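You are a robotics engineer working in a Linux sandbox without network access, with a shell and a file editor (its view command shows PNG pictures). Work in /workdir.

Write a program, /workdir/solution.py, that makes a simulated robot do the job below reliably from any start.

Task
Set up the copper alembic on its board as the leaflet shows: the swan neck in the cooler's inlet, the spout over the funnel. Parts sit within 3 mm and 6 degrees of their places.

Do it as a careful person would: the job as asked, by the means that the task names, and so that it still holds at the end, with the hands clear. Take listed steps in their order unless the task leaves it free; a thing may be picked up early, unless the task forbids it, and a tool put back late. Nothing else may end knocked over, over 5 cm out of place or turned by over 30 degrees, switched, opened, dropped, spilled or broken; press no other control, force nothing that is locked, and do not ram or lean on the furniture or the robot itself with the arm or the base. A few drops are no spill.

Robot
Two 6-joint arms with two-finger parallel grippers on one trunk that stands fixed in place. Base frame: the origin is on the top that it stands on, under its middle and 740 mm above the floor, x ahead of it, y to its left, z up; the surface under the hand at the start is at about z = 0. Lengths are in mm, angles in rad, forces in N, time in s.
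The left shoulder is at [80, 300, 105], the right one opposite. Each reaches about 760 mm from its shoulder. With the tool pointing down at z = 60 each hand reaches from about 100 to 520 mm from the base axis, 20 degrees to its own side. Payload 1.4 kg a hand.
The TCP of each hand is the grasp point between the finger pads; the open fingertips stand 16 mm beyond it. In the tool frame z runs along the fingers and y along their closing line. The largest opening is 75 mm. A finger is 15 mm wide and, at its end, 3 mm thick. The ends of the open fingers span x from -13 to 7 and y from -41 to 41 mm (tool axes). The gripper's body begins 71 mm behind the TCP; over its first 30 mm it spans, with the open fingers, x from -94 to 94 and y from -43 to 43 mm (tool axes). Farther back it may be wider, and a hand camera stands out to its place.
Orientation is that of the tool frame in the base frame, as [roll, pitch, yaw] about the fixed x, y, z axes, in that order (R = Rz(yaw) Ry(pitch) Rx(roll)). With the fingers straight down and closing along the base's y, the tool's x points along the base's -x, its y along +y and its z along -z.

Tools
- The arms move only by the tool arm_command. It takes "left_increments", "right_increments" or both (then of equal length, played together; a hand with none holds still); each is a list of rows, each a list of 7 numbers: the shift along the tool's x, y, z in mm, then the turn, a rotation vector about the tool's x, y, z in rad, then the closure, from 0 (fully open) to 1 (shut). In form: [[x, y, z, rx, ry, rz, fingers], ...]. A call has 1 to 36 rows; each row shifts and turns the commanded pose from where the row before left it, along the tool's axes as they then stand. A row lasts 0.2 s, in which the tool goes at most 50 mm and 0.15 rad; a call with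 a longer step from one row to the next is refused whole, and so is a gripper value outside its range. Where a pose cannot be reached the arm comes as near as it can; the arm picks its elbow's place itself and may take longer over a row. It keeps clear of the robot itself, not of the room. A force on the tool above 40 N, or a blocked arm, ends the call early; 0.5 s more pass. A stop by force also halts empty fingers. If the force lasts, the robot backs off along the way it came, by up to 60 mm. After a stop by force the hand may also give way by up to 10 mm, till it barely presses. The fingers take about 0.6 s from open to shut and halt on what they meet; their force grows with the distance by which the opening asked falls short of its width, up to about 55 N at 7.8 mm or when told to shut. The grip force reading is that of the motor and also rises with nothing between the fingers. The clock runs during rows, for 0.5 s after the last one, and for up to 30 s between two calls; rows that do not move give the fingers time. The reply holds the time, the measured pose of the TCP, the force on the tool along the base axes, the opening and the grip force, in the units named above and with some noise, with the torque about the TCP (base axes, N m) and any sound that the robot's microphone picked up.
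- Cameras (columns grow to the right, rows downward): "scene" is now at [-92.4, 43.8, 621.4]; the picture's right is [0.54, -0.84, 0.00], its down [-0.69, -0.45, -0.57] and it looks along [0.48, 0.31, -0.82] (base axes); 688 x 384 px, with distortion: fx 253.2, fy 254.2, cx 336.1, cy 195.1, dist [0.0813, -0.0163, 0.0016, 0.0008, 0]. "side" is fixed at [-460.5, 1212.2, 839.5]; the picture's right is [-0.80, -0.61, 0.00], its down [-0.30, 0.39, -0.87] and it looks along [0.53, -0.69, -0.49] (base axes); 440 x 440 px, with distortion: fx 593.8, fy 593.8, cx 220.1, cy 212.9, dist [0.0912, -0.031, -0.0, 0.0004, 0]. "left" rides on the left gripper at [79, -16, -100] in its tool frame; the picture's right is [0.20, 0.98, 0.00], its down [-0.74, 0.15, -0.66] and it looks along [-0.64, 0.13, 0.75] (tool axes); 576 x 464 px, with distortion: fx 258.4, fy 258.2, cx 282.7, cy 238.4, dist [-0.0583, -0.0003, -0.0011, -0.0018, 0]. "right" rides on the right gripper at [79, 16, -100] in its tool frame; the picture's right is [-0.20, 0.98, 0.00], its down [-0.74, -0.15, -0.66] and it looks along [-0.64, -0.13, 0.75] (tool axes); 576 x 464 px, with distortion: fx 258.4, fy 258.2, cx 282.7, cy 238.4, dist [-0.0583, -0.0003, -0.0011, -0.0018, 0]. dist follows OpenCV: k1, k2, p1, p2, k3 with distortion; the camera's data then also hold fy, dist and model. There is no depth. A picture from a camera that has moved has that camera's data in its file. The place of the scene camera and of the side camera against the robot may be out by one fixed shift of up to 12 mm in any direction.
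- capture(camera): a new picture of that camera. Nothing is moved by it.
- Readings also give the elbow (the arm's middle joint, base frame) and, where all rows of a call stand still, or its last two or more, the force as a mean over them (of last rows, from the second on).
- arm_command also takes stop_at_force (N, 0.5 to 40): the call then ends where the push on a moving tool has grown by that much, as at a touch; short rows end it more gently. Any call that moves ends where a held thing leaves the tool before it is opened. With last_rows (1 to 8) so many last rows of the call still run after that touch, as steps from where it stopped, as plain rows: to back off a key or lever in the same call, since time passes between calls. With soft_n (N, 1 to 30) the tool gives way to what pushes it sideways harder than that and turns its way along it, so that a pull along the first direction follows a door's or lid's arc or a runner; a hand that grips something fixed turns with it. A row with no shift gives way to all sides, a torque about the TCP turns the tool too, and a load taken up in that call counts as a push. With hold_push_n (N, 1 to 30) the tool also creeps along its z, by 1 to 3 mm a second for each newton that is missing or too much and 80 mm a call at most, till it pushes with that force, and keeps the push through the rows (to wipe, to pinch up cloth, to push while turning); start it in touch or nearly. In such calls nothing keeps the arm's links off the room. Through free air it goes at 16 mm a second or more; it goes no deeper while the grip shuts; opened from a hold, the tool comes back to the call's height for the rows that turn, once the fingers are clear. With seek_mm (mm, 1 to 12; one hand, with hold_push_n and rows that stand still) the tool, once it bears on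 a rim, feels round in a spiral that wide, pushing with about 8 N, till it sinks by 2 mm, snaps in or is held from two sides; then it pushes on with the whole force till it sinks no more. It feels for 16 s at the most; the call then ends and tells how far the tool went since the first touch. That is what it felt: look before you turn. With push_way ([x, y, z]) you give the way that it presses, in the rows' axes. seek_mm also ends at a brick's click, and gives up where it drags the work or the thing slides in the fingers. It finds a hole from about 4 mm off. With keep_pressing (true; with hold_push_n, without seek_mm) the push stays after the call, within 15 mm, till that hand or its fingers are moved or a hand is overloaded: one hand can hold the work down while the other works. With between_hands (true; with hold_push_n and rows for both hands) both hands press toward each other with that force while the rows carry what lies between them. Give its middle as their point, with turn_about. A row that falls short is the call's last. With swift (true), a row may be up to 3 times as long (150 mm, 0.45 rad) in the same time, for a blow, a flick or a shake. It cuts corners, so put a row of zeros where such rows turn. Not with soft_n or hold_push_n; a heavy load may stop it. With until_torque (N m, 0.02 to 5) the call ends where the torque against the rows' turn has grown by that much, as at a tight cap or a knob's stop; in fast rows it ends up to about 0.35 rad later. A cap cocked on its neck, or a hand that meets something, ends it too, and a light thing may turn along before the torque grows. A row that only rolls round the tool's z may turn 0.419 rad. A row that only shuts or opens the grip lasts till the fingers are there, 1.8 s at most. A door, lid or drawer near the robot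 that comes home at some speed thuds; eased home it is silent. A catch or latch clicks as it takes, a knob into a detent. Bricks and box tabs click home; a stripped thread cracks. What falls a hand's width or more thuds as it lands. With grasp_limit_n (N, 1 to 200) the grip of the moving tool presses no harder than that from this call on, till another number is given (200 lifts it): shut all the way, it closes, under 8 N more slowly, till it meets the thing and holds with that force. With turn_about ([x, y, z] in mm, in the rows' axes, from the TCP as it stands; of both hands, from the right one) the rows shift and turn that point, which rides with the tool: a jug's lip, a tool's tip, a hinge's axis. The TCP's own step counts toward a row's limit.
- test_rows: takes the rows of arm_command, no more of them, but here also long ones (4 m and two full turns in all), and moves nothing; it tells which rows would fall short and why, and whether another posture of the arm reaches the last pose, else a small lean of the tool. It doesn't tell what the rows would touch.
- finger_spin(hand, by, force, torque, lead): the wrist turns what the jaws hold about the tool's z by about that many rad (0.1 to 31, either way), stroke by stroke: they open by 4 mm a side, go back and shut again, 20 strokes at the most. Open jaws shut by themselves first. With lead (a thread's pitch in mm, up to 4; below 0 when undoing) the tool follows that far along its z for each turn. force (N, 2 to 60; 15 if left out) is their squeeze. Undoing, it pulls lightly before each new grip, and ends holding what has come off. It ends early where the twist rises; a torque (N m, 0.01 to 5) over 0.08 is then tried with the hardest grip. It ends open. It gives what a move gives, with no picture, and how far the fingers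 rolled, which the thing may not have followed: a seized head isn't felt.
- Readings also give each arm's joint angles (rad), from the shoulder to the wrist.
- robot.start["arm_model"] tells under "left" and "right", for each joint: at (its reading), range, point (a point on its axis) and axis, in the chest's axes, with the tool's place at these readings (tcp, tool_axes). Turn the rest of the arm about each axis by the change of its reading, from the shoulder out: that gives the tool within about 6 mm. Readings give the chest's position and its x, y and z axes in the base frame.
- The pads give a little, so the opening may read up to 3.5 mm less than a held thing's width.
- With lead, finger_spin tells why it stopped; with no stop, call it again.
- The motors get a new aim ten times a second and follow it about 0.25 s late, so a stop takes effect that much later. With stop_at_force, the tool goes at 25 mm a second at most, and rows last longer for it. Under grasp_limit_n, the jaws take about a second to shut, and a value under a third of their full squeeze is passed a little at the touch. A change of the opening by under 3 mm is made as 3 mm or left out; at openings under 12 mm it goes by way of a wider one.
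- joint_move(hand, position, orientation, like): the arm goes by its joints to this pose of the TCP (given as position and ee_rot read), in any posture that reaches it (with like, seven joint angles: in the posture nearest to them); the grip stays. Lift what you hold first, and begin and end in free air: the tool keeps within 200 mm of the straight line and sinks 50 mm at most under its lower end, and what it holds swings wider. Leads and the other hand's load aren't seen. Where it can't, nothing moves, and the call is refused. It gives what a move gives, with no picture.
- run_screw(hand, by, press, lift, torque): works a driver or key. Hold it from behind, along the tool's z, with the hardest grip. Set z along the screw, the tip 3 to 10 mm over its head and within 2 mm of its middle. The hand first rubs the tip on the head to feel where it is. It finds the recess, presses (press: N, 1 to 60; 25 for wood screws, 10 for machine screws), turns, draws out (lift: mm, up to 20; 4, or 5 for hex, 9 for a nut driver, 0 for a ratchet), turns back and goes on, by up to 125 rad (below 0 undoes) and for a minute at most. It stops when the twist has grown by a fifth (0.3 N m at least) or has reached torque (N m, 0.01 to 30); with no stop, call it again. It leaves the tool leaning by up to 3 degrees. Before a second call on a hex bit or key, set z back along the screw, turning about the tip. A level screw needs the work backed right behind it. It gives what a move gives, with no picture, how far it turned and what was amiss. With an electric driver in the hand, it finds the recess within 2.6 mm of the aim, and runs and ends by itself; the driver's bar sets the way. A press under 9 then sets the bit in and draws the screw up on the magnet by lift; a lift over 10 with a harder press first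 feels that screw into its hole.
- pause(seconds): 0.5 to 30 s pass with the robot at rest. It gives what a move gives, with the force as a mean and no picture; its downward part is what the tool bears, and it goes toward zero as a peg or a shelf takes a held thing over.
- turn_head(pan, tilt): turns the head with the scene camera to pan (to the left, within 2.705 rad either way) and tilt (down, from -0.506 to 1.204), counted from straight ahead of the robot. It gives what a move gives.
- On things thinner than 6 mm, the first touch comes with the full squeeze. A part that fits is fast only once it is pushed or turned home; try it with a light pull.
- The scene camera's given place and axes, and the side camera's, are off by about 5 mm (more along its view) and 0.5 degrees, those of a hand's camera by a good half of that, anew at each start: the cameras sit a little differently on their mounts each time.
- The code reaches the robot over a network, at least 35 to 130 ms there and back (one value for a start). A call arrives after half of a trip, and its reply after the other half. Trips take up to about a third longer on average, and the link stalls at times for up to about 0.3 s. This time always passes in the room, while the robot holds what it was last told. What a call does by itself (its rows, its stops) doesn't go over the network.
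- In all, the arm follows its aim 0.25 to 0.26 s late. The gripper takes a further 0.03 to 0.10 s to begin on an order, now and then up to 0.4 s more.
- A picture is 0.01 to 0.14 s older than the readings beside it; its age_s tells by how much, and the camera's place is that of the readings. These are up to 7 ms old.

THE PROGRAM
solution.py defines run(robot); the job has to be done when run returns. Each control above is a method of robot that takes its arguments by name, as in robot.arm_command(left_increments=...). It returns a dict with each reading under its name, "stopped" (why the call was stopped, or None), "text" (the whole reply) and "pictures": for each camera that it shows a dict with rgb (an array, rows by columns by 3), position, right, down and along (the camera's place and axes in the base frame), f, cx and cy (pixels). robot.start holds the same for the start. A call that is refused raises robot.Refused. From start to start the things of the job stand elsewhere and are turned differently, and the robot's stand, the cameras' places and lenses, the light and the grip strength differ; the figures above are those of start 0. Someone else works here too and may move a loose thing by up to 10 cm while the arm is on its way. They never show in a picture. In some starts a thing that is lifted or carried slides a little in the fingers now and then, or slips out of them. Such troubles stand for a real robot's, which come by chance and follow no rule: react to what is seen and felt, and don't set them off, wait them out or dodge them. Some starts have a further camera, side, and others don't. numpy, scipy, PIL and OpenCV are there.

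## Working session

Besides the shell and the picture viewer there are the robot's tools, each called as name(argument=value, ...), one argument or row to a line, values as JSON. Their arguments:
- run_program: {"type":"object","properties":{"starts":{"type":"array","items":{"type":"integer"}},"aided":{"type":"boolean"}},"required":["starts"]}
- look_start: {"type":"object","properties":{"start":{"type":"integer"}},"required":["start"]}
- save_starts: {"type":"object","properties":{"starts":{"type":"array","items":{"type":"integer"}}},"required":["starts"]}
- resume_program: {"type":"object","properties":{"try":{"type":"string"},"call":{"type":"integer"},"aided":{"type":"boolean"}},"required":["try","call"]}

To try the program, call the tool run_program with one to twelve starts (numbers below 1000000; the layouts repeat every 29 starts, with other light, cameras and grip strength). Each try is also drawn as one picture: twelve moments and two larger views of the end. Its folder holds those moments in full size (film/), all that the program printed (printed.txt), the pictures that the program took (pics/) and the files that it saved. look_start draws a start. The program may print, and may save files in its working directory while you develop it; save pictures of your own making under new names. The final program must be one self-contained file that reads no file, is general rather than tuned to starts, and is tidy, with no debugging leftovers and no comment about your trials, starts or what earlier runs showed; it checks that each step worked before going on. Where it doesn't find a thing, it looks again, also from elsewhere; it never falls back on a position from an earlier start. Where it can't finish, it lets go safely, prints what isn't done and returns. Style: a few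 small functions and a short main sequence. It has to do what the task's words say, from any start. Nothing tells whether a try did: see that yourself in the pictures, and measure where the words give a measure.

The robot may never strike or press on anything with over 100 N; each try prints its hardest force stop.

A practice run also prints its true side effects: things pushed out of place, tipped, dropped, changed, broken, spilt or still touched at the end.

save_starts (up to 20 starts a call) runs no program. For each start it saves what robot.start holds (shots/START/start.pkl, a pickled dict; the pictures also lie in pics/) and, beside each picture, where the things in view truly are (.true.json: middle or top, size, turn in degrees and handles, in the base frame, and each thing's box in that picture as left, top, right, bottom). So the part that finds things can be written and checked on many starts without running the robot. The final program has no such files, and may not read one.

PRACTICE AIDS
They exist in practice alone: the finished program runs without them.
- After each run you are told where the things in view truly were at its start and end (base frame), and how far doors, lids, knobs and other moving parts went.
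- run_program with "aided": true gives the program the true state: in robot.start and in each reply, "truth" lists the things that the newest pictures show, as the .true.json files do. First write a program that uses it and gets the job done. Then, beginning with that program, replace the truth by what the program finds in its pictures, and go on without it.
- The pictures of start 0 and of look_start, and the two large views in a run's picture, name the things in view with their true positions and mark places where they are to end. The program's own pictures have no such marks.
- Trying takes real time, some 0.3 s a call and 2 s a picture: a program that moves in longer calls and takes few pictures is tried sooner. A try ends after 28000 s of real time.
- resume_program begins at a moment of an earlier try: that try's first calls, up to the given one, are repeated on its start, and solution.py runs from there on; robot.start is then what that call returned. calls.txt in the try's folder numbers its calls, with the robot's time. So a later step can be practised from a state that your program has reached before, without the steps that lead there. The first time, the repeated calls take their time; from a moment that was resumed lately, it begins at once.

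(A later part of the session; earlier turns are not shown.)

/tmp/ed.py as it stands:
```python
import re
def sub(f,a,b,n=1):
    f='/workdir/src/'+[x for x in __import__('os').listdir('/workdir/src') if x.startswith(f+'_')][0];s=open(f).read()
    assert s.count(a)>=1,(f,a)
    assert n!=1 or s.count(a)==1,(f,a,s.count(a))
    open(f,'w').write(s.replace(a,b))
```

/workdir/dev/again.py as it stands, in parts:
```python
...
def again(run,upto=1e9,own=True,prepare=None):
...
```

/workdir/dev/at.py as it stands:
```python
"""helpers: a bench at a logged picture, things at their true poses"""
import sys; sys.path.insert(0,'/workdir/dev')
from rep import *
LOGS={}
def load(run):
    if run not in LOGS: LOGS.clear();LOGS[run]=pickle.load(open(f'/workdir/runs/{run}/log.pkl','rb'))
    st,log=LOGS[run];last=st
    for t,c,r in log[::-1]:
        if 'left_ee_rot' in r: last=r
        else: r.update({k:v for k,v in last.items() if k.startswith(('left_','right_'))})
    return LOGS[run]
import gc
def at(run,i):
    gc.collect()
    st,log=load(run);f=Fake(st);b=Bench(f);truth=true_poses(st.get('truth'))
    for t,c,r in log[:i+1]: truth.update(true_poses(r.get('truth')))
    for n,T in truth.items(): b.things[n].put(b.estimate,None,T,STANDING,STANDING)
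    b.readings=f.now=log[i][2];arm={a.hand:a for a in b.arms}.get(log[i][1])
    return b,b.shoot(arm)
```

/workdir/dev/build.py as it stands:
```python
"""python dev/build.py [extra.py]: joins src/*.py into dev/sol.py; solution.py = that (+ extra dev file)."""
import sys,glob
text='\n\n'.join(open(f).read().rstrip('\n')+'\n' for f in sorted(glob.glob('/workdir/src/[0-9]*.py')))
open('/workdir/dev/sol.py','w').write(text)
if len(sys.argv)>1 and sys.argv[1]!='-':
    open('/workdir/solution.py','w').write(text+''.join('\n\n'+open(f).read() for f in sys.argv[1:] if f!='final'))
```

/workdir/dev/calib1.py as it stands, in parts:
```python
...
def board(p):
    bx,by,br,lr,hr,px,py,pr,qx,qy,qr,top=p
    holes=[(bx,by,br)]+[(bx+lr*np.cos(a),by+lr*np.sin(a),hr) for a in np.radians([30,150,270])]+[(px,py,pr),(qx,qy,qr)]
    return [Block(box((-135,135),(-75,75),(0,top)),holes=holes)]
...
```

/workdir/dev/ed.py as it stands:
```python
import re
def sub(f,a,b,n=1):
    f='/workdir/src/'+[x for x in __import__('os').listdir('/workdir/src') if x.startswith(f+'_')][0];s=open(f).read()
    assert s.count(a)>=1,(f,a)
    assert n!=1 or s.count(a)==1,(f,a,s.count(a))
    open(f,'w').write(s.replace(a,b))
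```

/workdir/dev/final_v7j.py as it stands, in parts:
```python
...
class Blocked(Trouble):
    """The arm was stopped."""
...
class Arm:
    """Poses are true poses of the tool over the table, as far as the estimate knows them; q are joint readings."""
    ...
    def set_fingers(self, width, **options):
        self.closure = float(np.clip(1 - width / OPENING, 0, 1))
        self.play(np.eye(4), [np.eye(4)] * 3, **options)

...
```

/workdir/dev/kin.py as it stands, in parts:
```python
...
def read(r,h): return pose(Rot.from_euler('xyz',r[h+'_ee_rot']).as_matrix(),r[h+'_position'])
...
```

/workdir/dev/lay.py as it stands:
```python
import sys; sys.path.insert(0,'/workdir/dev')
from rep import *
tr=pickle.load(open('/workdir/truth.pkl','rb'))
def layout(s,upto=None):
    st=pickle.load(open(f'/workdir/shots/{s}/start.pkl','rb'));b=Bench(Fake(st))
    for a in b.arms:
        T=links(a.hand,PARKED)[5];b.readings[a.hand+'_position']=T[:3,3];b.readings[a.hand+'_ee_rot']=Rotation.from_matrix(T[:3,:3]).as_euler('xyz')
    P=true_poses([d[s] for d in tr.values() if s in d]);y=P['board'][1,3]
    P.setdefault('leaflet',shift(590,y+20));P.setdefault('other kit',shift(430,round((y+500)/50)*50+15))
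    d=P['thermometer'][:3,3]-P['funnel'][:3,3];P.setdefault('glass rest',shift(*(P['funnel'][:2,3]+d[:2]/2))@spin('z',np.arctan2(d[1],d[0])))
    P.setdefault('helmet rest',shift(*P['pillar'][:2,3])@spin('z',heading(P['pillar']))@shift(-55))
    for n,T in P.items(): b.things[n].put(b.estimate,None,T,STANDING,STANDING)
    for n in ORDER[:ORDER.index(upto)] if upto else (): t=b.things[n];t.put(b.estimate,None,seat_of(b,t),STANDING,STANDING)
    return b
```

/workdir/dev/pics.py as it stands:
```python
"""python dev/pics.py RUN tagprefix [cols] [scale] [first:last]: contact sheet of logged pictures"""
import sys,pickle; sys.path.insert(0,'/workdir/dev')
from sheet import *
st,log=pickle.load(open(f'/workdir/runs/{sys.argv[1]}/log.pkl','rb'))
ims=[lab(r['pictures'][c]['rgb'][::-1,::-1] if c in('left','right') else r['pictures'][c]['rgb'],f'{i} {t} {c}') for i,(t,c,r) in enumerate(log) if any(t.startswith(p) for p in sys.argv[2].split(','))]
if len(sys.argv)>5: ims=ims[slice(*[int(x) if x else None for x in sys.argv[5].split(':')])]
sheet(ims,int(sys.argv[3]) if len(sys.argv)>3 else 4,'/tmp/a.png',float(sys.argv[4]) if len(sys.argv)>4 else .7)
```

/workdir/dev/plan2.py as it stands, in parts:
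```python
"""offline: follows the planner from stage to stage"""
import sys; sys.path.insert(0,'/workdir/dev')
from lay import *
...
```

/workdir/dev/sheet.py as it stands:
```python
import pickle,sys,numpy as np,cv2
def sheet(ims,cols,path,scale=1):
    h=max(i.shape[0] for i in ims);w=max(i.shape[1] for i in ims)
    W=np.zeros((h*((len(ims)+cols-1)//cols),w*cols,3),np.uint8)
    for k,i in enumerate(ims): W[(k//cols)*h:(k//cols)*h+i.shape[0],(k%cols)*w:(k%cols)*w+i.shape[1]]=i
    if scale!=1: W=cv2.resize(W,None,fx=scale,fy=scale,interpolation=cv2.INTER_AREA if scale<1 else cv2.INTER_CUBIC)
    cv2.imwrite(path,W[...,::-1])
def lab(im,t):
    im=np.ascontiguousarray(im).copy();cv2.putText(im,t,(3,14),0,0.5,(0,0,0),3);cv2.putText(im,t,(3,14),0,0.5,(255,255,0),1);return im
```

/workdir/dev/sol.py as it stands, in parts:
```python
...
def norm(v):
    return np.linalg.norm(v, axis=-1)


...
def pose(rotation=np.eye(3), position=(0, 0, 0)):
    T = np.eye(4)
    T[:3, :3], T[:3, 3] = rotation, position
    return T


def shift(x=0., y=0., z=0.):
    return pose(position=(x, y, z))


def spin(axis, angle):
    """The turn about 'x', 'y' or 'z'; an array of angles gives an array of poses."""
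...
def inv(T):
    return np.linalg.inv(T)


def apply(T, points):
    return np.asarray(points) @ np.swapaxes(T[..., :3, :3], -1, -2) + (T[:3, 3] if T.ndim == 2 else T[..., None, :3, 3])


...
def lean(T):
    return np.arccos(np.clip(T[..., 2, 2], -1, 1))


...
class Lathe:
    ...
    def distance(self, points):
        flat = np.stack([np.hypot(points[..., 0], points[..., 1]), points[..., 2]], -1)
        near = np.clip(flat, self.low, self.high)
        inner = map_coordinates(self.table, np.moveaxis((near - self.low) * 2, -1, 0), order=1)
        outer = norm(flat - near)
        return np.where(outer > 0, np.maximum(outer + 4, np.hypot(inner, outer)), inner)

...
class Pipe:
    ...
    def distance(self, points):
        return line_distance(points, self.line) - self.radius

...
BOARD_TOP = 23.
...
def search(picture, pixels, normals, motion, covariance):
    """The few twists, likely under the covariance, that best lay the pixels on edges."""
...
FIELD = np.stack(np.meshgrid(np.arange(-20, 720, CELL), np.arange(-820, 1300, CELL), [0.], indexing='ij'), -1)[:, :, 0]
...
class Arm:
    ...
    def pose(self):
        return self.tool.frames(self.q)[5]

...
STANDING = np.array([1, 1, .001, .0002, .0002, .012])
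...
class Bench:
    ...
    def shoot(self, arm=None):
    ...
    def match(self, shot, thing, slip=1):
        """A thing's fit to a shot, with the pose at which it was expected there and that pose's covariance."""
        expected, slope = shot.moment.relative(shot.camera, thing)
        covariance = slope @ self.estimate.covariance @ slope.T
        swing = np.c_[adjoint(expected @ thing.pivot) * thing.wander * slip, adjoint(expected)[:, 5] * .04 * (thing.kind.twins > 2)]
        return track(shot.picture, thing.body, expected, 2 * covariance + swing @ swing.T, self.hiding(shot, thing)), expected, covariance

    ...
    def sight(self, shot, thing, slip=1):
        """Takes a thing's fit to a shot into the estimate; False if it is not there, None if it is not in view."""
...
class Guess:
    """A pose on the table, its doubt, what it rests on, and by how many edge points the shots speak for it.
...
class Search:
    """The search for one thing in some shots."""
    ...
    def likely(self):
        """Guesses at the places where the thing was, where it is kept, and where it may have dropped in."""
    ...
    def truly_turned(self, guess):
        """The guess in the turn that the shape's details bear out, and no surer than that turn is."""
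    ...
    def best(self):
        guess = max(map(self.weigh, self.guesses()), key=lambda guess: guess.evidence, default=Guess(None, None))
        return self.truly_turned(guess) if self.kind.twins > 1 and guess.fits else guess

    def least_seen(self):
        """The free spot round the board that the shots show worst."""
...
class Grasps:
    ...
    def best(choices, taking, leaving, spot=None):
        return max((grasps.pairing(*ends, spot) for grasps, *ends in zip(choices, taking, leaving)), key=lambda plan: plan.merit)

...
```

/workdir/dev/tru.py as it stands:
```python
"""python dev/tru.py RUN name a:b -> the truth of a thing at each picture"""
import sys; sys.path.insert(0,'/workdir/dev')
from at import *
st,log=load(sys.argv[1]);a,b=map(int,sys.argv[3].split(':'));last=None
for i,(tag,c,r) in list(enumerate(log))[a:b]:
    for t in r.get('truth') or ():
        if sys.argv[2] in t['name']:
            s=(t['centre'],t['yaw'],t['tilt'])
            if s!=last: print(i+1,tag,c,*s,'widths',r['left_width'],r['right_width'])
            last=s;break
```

```bash
cd /workdir; python - <<'EOF'
import glob,re,collections
C=collections.defaultdict(lambda:[0,0,[]])
for f in sorted(glob.glob('runs/0[34]*/trace.txt')):
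    if any(k in f for k in('033_','037_','040_')): continue
    L=open(f).read().split('\n');cur=None;n=0
    for i,l in enumerate(L):
        m=re.match(r'-- take (\w+)',l)
        if m:
            g=re.search(r'tilt (\d+) Grip\(y=(\S+), z=(\S+),',L[i+1]);cur=(m.group(1),g.group(3));C[cur][0]+=1;tilt=g.group(1);n+=1
        if l.startswith('-- recover') and 'left the tool' in l: C[cur][1]+=1;C[cur][2].append((f.split('/')[1][-3:],'tilt',tilt,'take#',n))
for k in sorted(C): print(k,C[k])
EOF
```

```text
('bottle', '32') [43, 0, []]
('bottle', '61') [1, 0, []]
('burner', '14') [8, 0, []]
('burner', '28') [58, 5, [('165', 'tilt', '21', 'take#', 1), ('201', 'tilt', '28', 'take#', 2), ('212', 'tilt', '21', 'take#', 1), ('219', 'tilt', '46', 'take#', 1), ('259', 'tilt', '28', 'take#', 2)]]
('column', '50') [45, 1, [('165', 'tilt', '28', 'take#', 6)]]
('cooler', '64') [57, 0, []]
('funnel', '44') [43, 0, []]
('helmet', '24') [1, 0, []]
('helmet', '33') [2, 0, []]
('helmet', '70') [72, 3, [('227', 'tilt', '35', 'take#', 11), ('207', 'tilt', '28', 'take#', 11), ('256', 'tilt', '46', 'take#', 12)]]
('pillar', '102') [43, 0, []]
('pot', '90') [45, 1, [('220', 'tilt', '28', 'take#', 3)]]
('sieve', '39.5') [45, 0, []]
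('thermometer', '51') [4, 0, []]
('thermometer', '68') [38, 0, []]
('thermometer', '92') [1, 0, []]
('tripod', '35') [1, 0, []]
('tripod', '77') [48, 2, [('175', 'tilt', '28', 'take#', 2), ('212', 'tilt', '28', 'take#', 3)]]
```

```bash
cd /workdir; export OMP_NUM_THREADS=1 OPENBLAS_NUM_THREADS=1; ulimit -v 1900000; timeout 200 python - <<'EOF'
import pickle
for run,c in (('034_start227',568),('035_start207',637),('044_start256',683)):
    A=[a for a in pickle.load(open(f'/workdir/runs/{run}/all.pkl','rb')) if not isinstance(a[1],str)]
    print(run)
    for i in range(c-6,c+1):
        n,r=A[i]
        if n=='arm_command': print(' ',i+1,r['clock'],r['right_position'],r['right_ee_rot'],r['right_wrist_force'],r['right_width'],r['right_grip_force'],str(r['stopped'])[:18])
EOF
timeout 100 python dev/tru.py 044_start256 'neck helmet' 168:185 | sed 's/stopped in.*measured one//' | cut -c1-130
```

```text
034_start227
  563 993.7 [471.4, -602.2, 74.2] [-3.112, -0.529, 0.466] [-0.2, -1.0, 0.4] 20.4 36.2 None
  564 995.5 [471.2, -601.8, 100.1] [-3.105, -0.527, 0.461] [-1.4, 1.6, -2.1] 20.4 35.8 None
  566 1008.8 [347.8, -643.0, 425.5] [2.246, -0.349, 0.578] [1.5, -1.8, 2.0] 20.4 36.0 None
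  567 1015.2 [292.8, -21.1, 232.7] [2.294, -0.002, -2.995] [0.5, 0.0, -1.3] 20.4 35.9 None
  568 1018.2 [268.6, -17.4, 184.9] [2.583, 0.304, -2.525] [0.5, 0.2, -0.8] 0.0 45.5 stopped in row 9 (
  569 1019.4 [268.6, -17.4, 184.9] [2.583, 0.304, -2.525] [0.9, 0.1, -0.7] 0.0 45.4 None
035_start207
  632 1056.6 [418.2, -619.3, 68.0] [-3.04, 0.374, -3.14] [-2.3, 1.1, 0.3] 44.0 0.1 None
  633 1058.5 [419.5, -620.2, 69.3] [-3.033, 0.382, -3.138] [-1.4, 1.7, 1.4] 20.0 35.6 None
  634 1060.2 [416.8, -617.7, 89.3] [-3.052, 0.361, 3.138] [-2.2, 2.4, -1.3] 20.0 35.6 None
  636 1067.8 [426.1, -482.7, 314.0] [-2.541, 0.461, -2.749] [-1.0, -0.1, -2.4] 20.0 35.9 None
  637 1072.9 [154.9, -11.4, 410.2] [2.784, 1.007, -2.648] [-0.5, 0.1, 2.9] 0.0 10.2 stopped in row 23 
  638 1074.1 [155.0, -11.2, 410.0] [2.786, 1.007, -2.644] [0.4, -0.5, 1.0] 0.0 9.8 None
044_start256
  679 1187.2 [258.7, 15.7, 73.3] [-3.142, 0.932, -0.85] [1.4, 0.6, 0.7] 44.2 0.1 None
  680 1189.2 [258.9, 16.2, 72.2] [-3.142, 0.936, -0.854] [0.8, 0.7, 0.7] 19.8 35.5 None
  681 1191.0 [257.5, 13.9, 92.2] [3.11, 0.932, -0.878] [0.1, 0.4, -2.2] 19.8 35.6 None
  683 1196.5 [309.8, -92.1, 210.0] [-3.137, 0.7, -1.489] [-2.1, 0.2, -1.0] 0.0 45.8 stopped in row 10 
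  684 1197.7 [309.5, -91.7, 209.9] [-3.136, 0.7, -1.485] [0.1, 0.0, 0.0] 0.0 44.9 None
169 put helmet right [206.0, 51.0, 31.0] 145.0 6 widths 75.0 36.2
175 take helmet right [204.0, 49.0, 50.0] 145.0 6 widths 75.0 19.8
176 recover  scene [258.0, -18.0, 31.0] 128.0 6 widths 75.0 0.0
184 take helmet left [254.0, -16.0, 53.0] 129.0 7 widths 20.0 0.0
185 put helmet left [140.0, 74.0, 77.0] 112.0 6 widths 20.0 0.0
```

```bash
cd /workdir; export OMP_NUM_THREADS=1 OPENBLAS_NUM_THREADS=1; ulimit -v 1900000; head -20 dev/rep.py | cut -c1-200; mkdir -p /tmp/base; cp -r dev/*.py /tmp/base/; sed -i 's#/workdir/dev#/tmp/base#g' /tmp/base/*.py; (for s in 11 12 13; do timeout 900 python /tmp/base/plan2.py fallen $s burner tripod pot sieve column helmet; done > /tmp/fallen_base.txt 2>&1 &) ; sleep 1
```

```text
import sys,pickle,os; sys.path.insert(0,'/workdir/dev')
from sol import *; from sheet import *
exec(open('/workdir/dev/aid.py').read())
class Fake:
    def __init__(s,st): s.start=st
    def capture(s,camera): return s.now
def draw(im,pic,body,T,k,col=(0,255,255),others=(),off=(0,0),sp=2.):
    e=outline(pic,body,T,others,sp)
    for u in pic.project(apply(T,e[:,POINT])): cv2.circle(im,tuple(((u-off+.5)*k-.5).round().astype(int)),0,col,-1)
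def crop(pic,body,T,size=400,others=(),tag='',over=True,pad=1.15,gamma=1):
    u=pic.project(apply(T,body.skin));lo,hi=u.min(0),u.max(0);c=(lo+hi)/2;r=(hi-lo).max()/2*pad+4;k=size/(2*r);off=c-r
    im=cv2.warpAffine(pic.rgb,np.array([[k,0,(.5-off[0])*k-.5],[0,k,(.5-off[1])*k-.5]]),(size,size),flags=cv2.INTER_CUBIC)
    if gamma!=1: im=(255*(im/255)**gamma).astype('u1')
    if over: draw(im,pic,body,T,k,others=others,off=off,sp=max(.8,4/k))
    return lab(im[::-1,::-1],tag)
SEATZ=dict(burner=15,tripod=11,pot=83,sieve=159,column=166,pillar=9,bottle=15,funnel=55,cooler=113,helmet=214,thermometer=248)
def replay(path):
    """calibrates on the board and the seated parts; returns the views with their poses"""
    st,log=pickle.load(open(path,'rb'));f=Fake(st);b=Bench(f);arms={a.hand:a for a in b.arms};truth=true_poses(st['truth']);views=[];seated=[];B=b.things['board']
    for i,(tag,cam,r) in enumerate(log):
```

```bash
cd /workdir; grep -n "dropped" src/*.py; python - <<'EOF'
import sys; sys.path.insert(0,'dev')
from ed import sub
sub('08',"""        self.place = self.wander = self.pivot = self.origin = None
        self.alarms, self.attempts, self.dropped, self.installed = 0, 0, False, False
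""","""        self.place = self.wander = self.pivot = self.origin = self.fell_from = None
        self.alarms, self.attempts, self.installed = 0, 0, False

    @property
    def dropped(self):
        return self.fell_from is not None
""")
sub('09',"""        peaks = np.argwhere(""","""        if self.thing.dropped:
            best *= .2 + np.exp(-(norm((FIELD - self.thing.fell_from)[..., :2]) / 200) ** 2)
        peaks = np.argwhere(""")
sub('09',"""    def guesses(self):
        kind, reach, found = self.kind, min(20, 3 + self.thing.body.radius / 8), self.likely()
""","""    def doubt(self, stance):
        reach = min(20, 3 + self.thing.body.radius / 8)
        return np.r_[reach, reach, (4, .05, .05) if lean(stance) else STANDING[2:5], .04 if self.kind.facing else .12]

    def guesses(self):
        kind, found = self.kind, self.likely()
""")
sub('09',"""            doubt = np.r_[reach, reach, (4, .05, .05) if lean(stance) else STANDING[2:5], .04 if kind.facing else .12]
""","")
sub('09',"Guess(T @ turn, doubt) for T in islice","Guess(T @ turn, self.doubt(stance)) for T in islice")
sub('09',"""    def fit(self, i, guess):""","""    def tumbled(self, guess):
        \"\"\"Guesses at every way in which the thing may lie at the spot of a guess.\"\"\"
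        body, middle = self.thing.body, apply(guess.T, self.thing.body.middle) * (1, 1, 0)
        height = BOARD_TOP * (self.board.body.distance(apply(inv(self.bench.pose(self.board)), middle[None] + (0, 0, 4)))[0] < 0)
        for stance in self.kind.stances + self.kind.fallen:
            for T in spin('z', np.arange(12 if self.kind.symmetry or np.sin(lean(stance)) > .1 else 1) * np.pi / 6) @ stance:
                yield Guess(shift(*(middle - apply(T, body.middle))[:2], height) @ T, self.doubt(stance))

    def fit(self, i, guess):""")
sub('09',"""        return self.truly_turned(guess) if""","""        if self.thing.dropped and guess.fits and guess.evidence < 100:
            guess = max(guess, *map(self.weigh, self.tumbled(guess)), key=lambda guess: guess.evidence)
        return self.truly_turned(guess) if""")
sub('11',"    thing.dropped = True\n","    thing.fell_from = arm.pose[:3, 3]\n")
sub('12',"    thing.dropped |= thing.installed\n","    if thing.installed:\n        thing.fell_from = bench.pose(thing)[:3, 3]\n")
sub('12',"arm.load.place, arm.load.dropped, arm.load = None, True, None","arm.load.place, arm.load.fell_from, arm.load = None, arm.pose[:3, 3], None")
sub('12',"""else search.least_seen()
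""","""else search.least_seen()
            if thing.dropped and not attempt and guess.evidence < 15:
                spot = thing.fell_from
""")
EOF
python dev/build.py; cat > dev/refind.py <<'EOF'
"""python dev/refind.py RUN name call firstpic lastpic: replays to a call, then searches the logged pictures with dev/sol.py"""
import sys,pickle,time; sys.path.insert(0,'/workdir/dev')
from again import again
import numpy as np
np.set_printoptions(suppress=True,precision=1)
run,name,call,a,z=sys.argv[1:3]+list(map(int,sys.argv[3:6]))
m,b=again(run,call,own=False);st,log=pickle.load(open(f'/workdir/runs/{run}/log.pkl','rb'));t=b.things[name];print('fell from',t.fell_from)
class Fake:
    def capture(s,camera): return s.now
b.robot=Fake();shots=[];b.moment=None
for i in range(a,z):
    tag,c,r=log[i];b.readings=b.robot.now=r;b.moment=None;arm={x.hand:x for x in b.arms}.get(c);shots.append(b.shoot(arm))
    if arm: b.sight(shots[-1],b.things['board'])
    if len(shots)>2:
        t0=time.time();g=m.Search(b,t,shots).best();print(i,c,'%.0f'%g.evidence,m.apply(g.T,t.body.middle),'lean %.0f'%np.degrees(m.lean(g.T)),'axis',g.T[:3,2]*10,'%.0fs'%(time.time()-t0),flush=True)
EOF
export OMP_NUM_THREADS=1 OPENBLAS_NUM_THREADS=1; ulimit -v 1900000; timeout 570 python dev/refind.py 044_start259 burner 76 26 35; cat /tmp/fallen_base.txt
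```

```text
src/08_bench.py:24:        self.alarms, self.attempts, self.dropped, self.installed = 0, 0, False, False
src/09_find.py:34:        grounds = [self.board] if thing.dropped else []
src/09_find.py:77:        """Guesses at the places where the thing was, where it is kept, and where it may have dropped in."""
src/09_find.py:89:        stances = kind.stances + (kind.fallen if self.thing.dropped else ())
src/09_find.py:90:        for stance, on_board in product(stances, range(1 + self.thing.dropped)):
src/11_handle.py:179:    thing.dropped = True
src/12_task.py:101:    thing.dropped |= thing.installed
src/12_task.py:117:            arm.load.place, arm.load.dropped, arm.load = None, True, None
burner: the burner is not seen
burner: stopped in row 7 (left hand): the held thing left the tool; the commanded pose is now the measured one
end 76
fell from [210.1 287.   93.7]
28 scene 17 [138.2 313.5  24.7] lean 89 axis [-10.   -0.7   0.3] 11s
29 left 17 [138.2 313.4  24.7] lean 89 axis [-10.   -0.7   0.3] 11s
30 right 32 [141.4 318.5  17.2] lean 133 axis [-6.7  3.  -6.8] 18s
31 right 46 [143.7 318.5  17.9] lean 133 axis [-6.6  3.1 -6.8] 21s
32 right 65 [141.  320.1  17.5] lean 132 axis [-6.8  3.  -6.7] 21s
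33 right 79 [139.9 319.5  17.2] lean 132 axis [-6.8  3.  -6.7] 23s
34 right 80 [141.6 320.1  18.2] lean 132 axis [-6.8  3.  -6.7] 23s
burner 90 L 3 [ 174. -103.] r(z14 t90 m0.17) air0.24 l(z28 t21 m0.00) SEAT0.70 56s
burner 134 L 3 [ 200. -168.] l(z14 t110 m0.17) air0.27 r(z28 t28 m0.00) SEAT0.69 75s
tripod 72 L 26 [308. 192.] l(z77 t50 m0.63) SEAT0.79 10s
tripod 180 L 17 [201. 140.] l(z35 t170 m0.18) air0.34 r(z77 t28 m0.00) SEAT0.86 37s
pot 114 L 21 [178.   6.] r(z0 t130 m0.19) air0.35 l(z90 t56 m0.00) SEAT0.88 27s
pot 180 L 9 [169. 473.] l(z0 t150 m0.20) air0.38 r(z90 t35 m0.00) SEAT0.96 17s
sieve 74 L 12 [310.  61.] r(z39.5 t50 m0.67) SEAT0.70 4s
sieve 134 L 3 [300.  97.] l(z14 t120 m0.16) air0.28 r(z39.5 t63 m0.00) SEAT0.69 32s
sieve 180 L 13 [339. 389.] l(z14 t170 m0.20) air0.30 r(z39.5 t35 m0.00) SEAT0.76 26s
column 98 L 7 [140. 254.] l(z50 t80 m0.67) SEAT0.79 5s
column 180 L 4 [451. -64.] l(z10 t140 m0.23) air0.38 r(z50 t35 m0.00) SEAT0.96 38s
```

```bash
cd /workdir; cat > dev/drop.py <<'EOF'


# dev-only: lets parts fall on purpose, to practise the recovery
_play,_wo,_R=Arm.play,work_on,np.random.default_rng()
TODROP={n:int(_R.integers(3,22)) for n,p in dict(burner=.8,tripod=.6,pot=.6,sieve=.6,column=.6,helmet=1).items() if _R.uniform()<p}
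LAST=_R.choice(['column','column','thermometer'])
_travel=Arm.travel
def travel(s,goal):
    s.carrying=True
    try: _travel(s,goal)
    finally: s.carrying=False
def play(s,start,poses,**o):
    n=s.load and s.load.name
    if n in TODROP and getattr(s,'carrying',0):
        if TODROP[n]<len(poses):
            _play(s,start,poses[:TODROP.pop(n)]);s.carrying=False;print('DROP',n,'from',s.bench.pose(s.load)[:3,3].round());s.set_fingers(min(75,s.width+14))
            raise Blocked('let fall')
        TODROP[n]=max(1,TODROP[n]-len(poses)-3)
    _play(s,start,poses,**o)
Arm.travel,Arm.play=travel,play
ORDER=ORDER[:ORDER.index(LAST)+1]
EOF
sleep 420; cat /tmp/fallen_base.txt | tail -n +12
```

```text
helmet 104 L 4 [ 387. -667.] r(z24 t130 m0.21) air0.22 l(z70 t84 m0.00) SEAT0.60 48s
helmet 104 L 24 [ 339. -449.] r(z24 t120 m0.24) air0.31 l(z70 t77 m0.00) SEAT0.79 53s
helmet 120 L 22 [ 524. -218.] r(z24 t90 m0.30) air0.36 l(z70 t49 m0.00) SEAT0.90 43s
helmet 120 L 25 [ 530. -462.] !!FAIL 13s
helmet 172 L 15 [ 508. -556.] r(z24 t150 m0.33) air0.35 l(z70 t56 m0.00) SEAT0.88 45s
helmet 172 L 0 [328.   3.] l(z24 t150 m0.28) air0.35 r(z70 t56 m0.00) SEAT0.88 45s
helmet 174 L 7 [313. -88.] l(z24 t160 m0.25) air0.36 r(z70 t46 m0.00) SEAT0.90 45s
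burner 90 L 17 [174.   1.] r(z28 t60 m0.50) SEAT0.65 7s
burner 134 L 7 [191. 385.] l(z14 t150 m0.18) air0.28 r(z28 t21 m0.00) SEAT0.70 67s
tripod 72 L 21 [ 321. -131.] l(z76 t90 m0.21) air0.33 r(z77 t21 m0.00) SEAT0.83 29s
tripod 180 L 26 [290. 234.] l(z35 t150 m0.20) air0.35 r(z77 t28 m0.00) SEAT0.87 25s
pot 114 L 16 [275. -63.] l(z0 t130 m0.25) air0.40 r(z90 t28 m0.00) SEAT0.99 27s
pot 180 L 3 [291. 135.] l(z0 t150 m0.23) air0.40 r(z90 t28 m0.00) SEAT0.99 23s
sieve 74 L 10 [269. -11.] l(z39.5 t80 m0.62) SEAT0.68 2s
```

```bash
cd /workdir; pkill -f plan2.py; sleep 1; pkill -f plan2.py; sleep 1; pkill -f plan2.py; ps aux | grep plan2 | head -3; python dev/build.py dev/watch.py dev/drop.py
```

```text
agent    24276  0.0  0.0   4320  2616 ?        S    09:40   0:00 grep plan2
```

run_program(
  starts=[260,261,262,263,264],
  aided=true,
)

```text
start 260: the program ran to its end; ended at 879 s after 472 calls; force stops 0; side effects: none; picture: runs/045_start260/film.png
truly, at the start (base frame, mm): still board middle [322.0, 115.0, 12.0], turned -99.0 degrees; spirit burner middle [165.0, 248.0, 26.0], turned -4.0 degrees; burner tripod middle [392.0, 327.0, 40.0], turned -93.0 degrees; copper pot middle [201.0, 503.0, 46.0], turned -100.0 degrees; herb sieve middle [342.0, 520.0, 21.0], turned 74.0 degrees; herb column middle [476.0, 465.0, 31.0], turned -94.0 degrees; cooler pillar middle [435.0, -232.0, 84.0], turned -79.0 degrees; receiver bottle middle [467.0, 199.0, 30.0], turned -99.0 degrees; small funnel middle [108.0, -69.0, 42.0], turned -75.0 degrees; coil cooler middle [307.0, -139.0, 50.0], turned -113.0 degrees; swan neck helmet middle [166.0, 112.0, 30.0], turned 87.0 degrees; still thermometer middle [123.0, -127.0, 58.0], turned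 -75.0 degrees; helmet rest middle [425.0, -178.0, 20.0], turned -79.0 degrees; leaflet middle [612.0, 116.0, 133.0], turned -91.0 degrees; stepped side middle [430.0, 615.0, 92.0], turned 180.0 degrees; stepped side middle [495.0, 615.0, 92.0], turned 180.0 degrees
truly, at the end (base frame, mm): still board middle [322.0, 115.0, 12.0], turned -99.0 degrees; spirit burner middle [353.0, 181.0, 41.0], turned 107.0 degrees; burner tripod middle [353.0, 181.0, 51.0], turned -99.0 degrees; copper pot middle [354.0, 182.0, 129.0], turned -178.0 degrees; herb sieve middle [353.0, 181.0, 180.0], turned 44.0 degrees; herb column middle [353.0, 181.0, 197.0], turned 16.0 degrees; cooler pillar middle [435.0, -232.0, 84.0], turned -79.0 degrees; receiver bottle middle [472.0, 198.0, 30.0], turned -97.0 degrees; small funnel middle [108.0, -69.0, 42.0], turned -75.0 degrees; coil cooler middle [307.0, -139.0, 50.0], turned -113.0 degrees; swan neck helmet middle [166.0, 112.0, 30.0], turned 87.0 degrees; still thermometer middle [123.0, -127.0, 58.0], turned -75.0 degrees
DROP burner from [226. 253.  76.]
burner: let fall
DROP tripod from [426. 265. 179.]
   [145 put tripod] heard: thud
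tripod: let fall
DROP column from [407. 292. 233.]
   [379 put column] heard: thud
column: let fall
The alembic is set up.
calls 472 pics 126 1102s cpu 378 414 MB

start 261: the program ran to its end; ended at 1146 s after 207 calls; force stops 0; side effects: none; picture: runs/045_start261/film.png
truly, at the start (base frame, mm): still board middle [298.0, 186.0, 12.0], turned 143.0 degrees; spirit burner middle [119.0, 429.0, 26.0], turned -21.0 degrees; burner tripod middle [276.0, 440.0, 40.0], turned 126.0 degrees; copper pot middle [155.0, 590.0, 46.0], turned 11.0 degrees; herb sieve middle [342.0, 607.0, 21.0], turned 42.0 degrees; herb column middle [494.0, 528.0, 31.0], turned -95.0 degrees; cooler pillar middle [446.0, -122.0, 84.0], turned -88.0 degrees; receiver bottle middle [297.0, -243.0, 30.0], turned 92.0 degrees; small funnel middle [150.0, -36.0, 42.0], turned -69.0 degrees; coil cooler middle [305.0, -73.0, 50.0], turned 23.0 degrees; swan neck helmet middle [470.0, -76.0, 52.0], turned -63.0 degrees; still thermometer middle [171.0, -92.0, 58.0], turned -69.0 degrees; leaflet middle [605.0, 228.0, 133.0], turned -88.0 degrees; helmet rest middle [444.0, -67.0, 20.0], turned -88.0 degrees; glass rest middle [160.0, -64.0, 20.0], turned -69.0 degrees; stepped side middle [430.0, 715.0, 92.0], turned 180.0 degrees
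truly, at the end (base frame, mm): still board middle [298.0, 186.0, 12.0], turned 143.0 degrees; spirit burner middle [275.0, 426.0, 26.0], turned -16.0 degrees; burner tripod middle [274.0, 430.0, 40.0], turned 126.0 degrees; copper pot middle [155.0, 590.0, 46.0], turned 11.0 degrees; herb sieve middle [342.0, 607.0, 21.0], turned 42.0 degrees; herb column middle [494.0, 528.0, 31.0], turned -95.0 degrees; cooler pillar middle [446.0, -122.0, 84.0], turned -88.0 degrees; receiver bottle middle [297.0, -243.0, 30.0], turned 92.0 degrees; small funnel middle [150.0, -36.0, 42.0], turned -69.0 degrees; coil cooler middle [305.0, -73.0, 50.0], turned 23.0 degrees; swan neck helmet middle [470.0, -76.0, 52.0], turned -63.0 degrees; still thermometer middle [171.0, -92.0, 58.0], turned -69.0 degrees
DROP burner from [287. 431. 122.]
burner: let fall
burner: no grasp brings the burner to its place
burner: no grasp brings the burner to its place
burner: no grasp brings the burner to its place
burner: the burner is not seen
burner: no grasp brings the burner to its place
burner: no grasp brings the burner to its place
burner: no grasp brings the burner to its place
burner: no grasp brings the burner to its place
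burner: no grasp brings the burner to its place
burner: no grasp brings the burner to its place
burner: no grasp brings the burner to its place
burner: no grasp brings the burner to its place
burner: no grasp brings the burner to its place
Stopped: the burner could not be seated. Not in place: burner, tripod, pot, sieve, column, pillar, bottle, funnel, cooler, helmet, thermometer
calls 207 pics 79 1658s cpu 937 373 MB

start 262: the program ran to its end; ended at 970 s after 430 calls; force stops 0; side effects: none; picture: runs/045_start262/film.png
truly, at the start (base frame, mm): still board middle [214.0, 87.0, 12.0], turned 89.0 degrees; spirit burner middle [205.0, 308.0, 26.0], turned 4.0 degrees; burner tripod middle [325.0, 335.0, 40.0], turned -87.0 degrees; copper pot middle [167.0, 438.0, 46.0], turned -138.0 degrees; herb sieve middle [328.0, 504.0, 21.0], turned -28.0 degrees; herb column middle [429.0, 301.0, 31.0], turned -8.0 degrees; cooler pillar middle [350.0, -200.0, 84.0], turned -119.0 degrees; receiver bottle middle [351.0, 17.0, 30.0], turned 15.0 degrees; small funnel middle [195.0, -116.0, 42.0], turned -103.0 degrees; coil cooler middle [439.0, -356.0, 50.0], turned -63.0 degrees; swan neck helmet middle [592.0, -168.0, 30.0], turned -18.0 degrees; still thermometer middle [182.0, -174.0, 58.0], turned -103.0 degrees; helmet rest middle [377.0, -152.0, 20.0], turned -119.0 degrees; leaflet middle [589.0, 120.0, 133.0], turned -90.0 degrees; glass rest middle [188.0, -145.0, 20.0], turned -103.0 degrees; stepped side middle [430.0, 615.0, 92.0], turned 180.0 degrees
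truly, at the end (base frame, mm): still board middle [214.0, 87.0, 12.0], turned 89.0 degrees; spirit burner middle [193.0, 18.0, 41.0], turned -98.0 degrees; burner tripod middle [194.0, 17.0, 51.0], turned -151.0 degrees; copper pot middle [193.0, 17.0, 129.0], turned 84.0 degrees; herb sieve middle [193.0, 17.0, 180.0], turned -129.0 degrees; herb column middle [193.0, 18.0, 197.0], turned -69.0 degrees; cooler pillar middle [350.0, -200.0, 84.0], turned -119.0 degrees; receiver bottle middle [351.0, 17.0, 30.0], turned 15.0 degrees; small funnel middle [195.0, -122.0, 42.0], turned -106.0 degrees; coil cooler middle [439.0, -356.0, 50.0], turned -63.0 degrees; swan neck helmet middle [592.0, -168.0, 30.0], turned -18.0 degrees; still thermometer middle [179.0, -179.0, 58.0], turned -103.0 degrees
DROP burner from [257. 260.  75.]
burner: let fall
DROP tripod from [214.  13.  91.]
tripod: let fall
tripod: the fingers did not get there
tripod: the glass rest is not seen
The alembic is set up.
calls 430 pics 123 1219s cpu 464 315 MB

start 263: the program ran to its end; ended at 651 s after 342 calls; force stops 0; side effects: none; picture: runs/045_start263/film.png
truly, at the start (base frame, mm): still board middle [239.0, 234.0, 12.0], turned -102.0 degrees; spirit burner middle [259.0, 486.0, 26.0], turned 16.0 degrees; burner tripod middle [399.0, 470.0, 40.0], turned 14.0 degrees; copper pot middle [135.0, 593.0, 46.0], turned -90.0 degrees; herb sieve middle [173.0, 433.0, 21.0], turned 76.0 degrees; herb column middle [528.0, 502.0, 31.0], turned 129.0 degrees; cooler pillar middle [438.0, -130.0, 84.0], turned -91.0 degrees; receiver bottle middle [385.0, 172.0, 30.0], turned -54.0 degrees; small funnel middle [136.0, -3.0, 42.0], turned -103.0 degrees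; coil cooler middle [289.0, -185.0, 50.0], turned -147.0 degrees; swan neck helmet middle [464.0, -85.0, 52.0], turned -66.0 degrees; still thermometer middle [122.0, -61.0, 58.0], turned -103.0 degrees; essence phial middle [245.0, 715.0, 38.0], turned -90.0 degrees; essence phial middle [307.0, 715.0, 38.0], turned -90.0 degrees; essence phial middle [245.0, 775.0, 38.0], turned -90.0 degrees; essence phial middle [307.0, 775.0, 38.0], turned -90.0 degrees
truly, at the end (base frame, mm): still board middle [239.0, 234.0, 12.0], turned -102.0 degrees; spirit burner middle [273.0, 298.0, 41.0], turned -67.0 degrees; burner tripod middle [273.0, 298.0, 51.0], turned 18.0 degrees; copper pot middle [273.0, 298.0, 129.0], turned 150.0 degrees; herb sieve middle [273.0, 298.0, 180.0], turned 93.0 degrees; herb column middle [273.0, 298.0, 197.0], turned 106.0 degrees; cooler pillar middle [438.0, -130.0, 84.0], turned -91.0 degrees; receiver bottle middle [385.0, 172.0, 30.0], turned -54.0 degrees; small funnel middle [136.0, -3.0, 42.0], turned -103.0 degrees; coil cooler middle [289.0, -185.0, 50.0], turned -147.0 degrees; swan neck helmet middle [464.0, -85.0, 52.0], turned -66.0 degrees; still thermometer middle [122.0, -61.0, 58.0], turned -103.0 degrees
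DROP burner from [294. 446.  59.]
burner: let fall
DROP pot from [250. 450. 112.]
   [178 put pot] heard: thud
pot: let fall
The alembic is set up.
calls 342 pics 101 837s cpu 277 282 MB

start 264: the program ran to its end; ended at 3678 s after 667 calls; force stops 0; side effects: none; picture: runs/045_start264/film.png
truly, at the start (base frame, mm): still board middle [309.0, -115.0, 12.0], turned -92.0 degrees; spirit burner middle [141.0, -157.0, 26.0], turned -40.0 degrees; burner tripod middle [286.0, 153.0, 40.0], turned 9.0 degrees; copper pot middle [152.0, 188.0, 46.0], turned -81.0 degrees; herb sieve middle [424.0, 148.0, 21.0], turned -97.0 degrees; herb column middle [607.0, 135.0, 31.0], turned 106.0 degrees; cooler pillar middle [380.0, -465.0, 84.0], turned -109.0 degrees; receiver bottle middle [132.0, -16.0, 30.0], turned 177.0 degrees; small funnel middle [254.0, -303.0, 42.0], turned -83.0 degrees; coil cooler middle [268.0, -464.0, 50.0], turned 175.0 degrees; swan neck helmet middle [533.0, -490.0, 30.0], turned -80.0 degrees; still thermometer middle [261.0, -363.0, 58.0], turned -83.0 degrees; helmet rest middle [398.0, -413.0, 20.0], turned -109.0 degrees; glass rest middle [258.0, -333.0, 20.0], turned -83.0 degrees; stepped side middle [430.0, 415.0, 92.0], turned 180.0 degrees; stepped side middle [495.0, 415.0, 92.0], turned 180.0 degrees
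truly, at the end (base frame, mm): still board middle [309.0, -115.0, 12.0], turned -92.0 degrees; spirit burner middle [330.0, -45.0, 41.0], turned -12.0 degrees; burner tripod middle [331.0, -46.0, 51.0], turned -92.0 degrees; copper pot middle [245.0, 63.0, 54.0], turned -86.0 degrees; herb sieve middle [424.0, 148.0, 21.0], turned -97.0 degrees; herb column middle [607.0, 135.0, 31.0], turned 106.0 degrees; cooler pillar middle [380.0, -465.0, 84.0], turned -109.0 degrees; receiver bottle middle [132.0, -16.0, 30.0], turned 177.0 degrees; small funnel middle [254.0, -303.0, 42.0], turned -83.0 degrees; coil cooler middle [268.0, -464.0, 50.0], turned 175.0 degrees; swan neck helmet middle [533.0, -490.0, 30.0], turned -80.0 degrees; still thermometer middle [261.0, -363.0, 58.0], turned -83.0 degrees; glass rest middle [258.0, -333.0, 20.0], turned -83.0 degrees; stepped side middle [430.0, 415.0, 92.0], turned 180.0 degrees
DROP tripod from [361. -37. 113.]
tripod: let fall
DROP pot from [239.  41. 125.]
   [227 put pot] heard: thud
pot: let fall
pot: the pot is not seen
pot: the pot is not seen
pot: the pot is not seen
pot: the pot is not seen
pot: the pot is not seen
pot: the pot is not seen
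pot: the pot is not seen
pot: the pot is not seen
pot: the pot is not seen
pot: the pot is not seen
pot: the pot is not seen
pot: the pot is not seen
pot: the pot is not seen
Stopped: the pot could not be seated. Not in place: pot, sieve, column
calls 667 pics 227 3874s cpu 2549 544 MB
```

```bash
cd /workdir; export OMP_NUM_THREADS=1 OPENBLAS_NUM_THREADS=1; ulimit -v 1900000; timeout 100 python dev/tru.py 045_start264 'copper pot' 0:230 | cut -c1-130; grep -A32 'recover let fall call 22' runs/045_start264/trace.txt | cut -c1-100; N=$(grep 'recover let fall call 22' runs/045_start264/trace.txt | awk '{print $NF}'); timeout 100 python dev/pics.py 045_start264 "" 4 0.65 $((N+2)):$((N+10))
```

```text
1 survey scene [152.0, 188.0, 46.0] -81.0 0 widths 75.1 75.1
63 take pot right [151.0, 183.0, 64.0] -80.0 1 widths 22.0 55.7
64 recover let fall scene [245.0, 63.0, 54.0] -86.0 27 widths 22.0 0.0
-- recover let fall call 227 pic 63
-- seek pot call 235 pic 66
   guess 21 [220.9  31.   54.3  26.4] on None
   guess 22 [292.6  52.3  50.8 101. ] on None
   guess 12 [281.9  42.9  66.2  93.7] on None
   guess 18 [292.4  50.4  52.2 100.2] on None
   guess 17 [282.3  44.1  66.5  94.4] on None
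   guess 53 [246.6  54.6  78.1   1.3] on None
      weak pot 230 0.35 slip 1 pic 71
      weak pot 256 0.34 slip 1 pic 71
      weak pot 157 0.34 slip 1 pic 72
-- recover the pot is not seen call 252 pic 72
-- seek pot call 258 pic 75
   guess 19 [220.6  30.8  54.4  26.4] on None
   guess 19 [285.8  54.5  65.7  93.4] on None
   guess 13 [283.9  44.9  64.1  91.5] on None
   guess 22 [249.7  55.2  73.8   5. ] on None
   guess 23 [249.8  56.1  73.2   4.7] on None
      weak pot 241 0.38 slip 1 pic 79
      weak pot 247 0.37 slip 1 pic 79
      weak pot 161 0.32 slip 1 pic 79
      weak pot 158 0.34 slip 1 pic 80
-- recover the pot is not seen call 272 pic 80
-- seek pot call 278 pic 83
   guess 20 [220.3  31.   55.7  26.1] on None
   guess 21 [285.1  45.5  63.1  91.6] on None
   guess 19 [253.6  56.9  75.6   7.2] on None
   guess 38 [254.   55.2  72.9   4.9] on None
      weak pot 230 0.41 slip 1 pic 86
      weak pot 270 0.31 slip 1 pic 86
      weak pot 159 0.32 slip 1 pic 86
-- take pot call 289 pic 87
   plan left merit 0.21 tilt 150 Grip(y=0, z=0, width=63, opening=75.0, merit=0.5, roll=0.0) True
```

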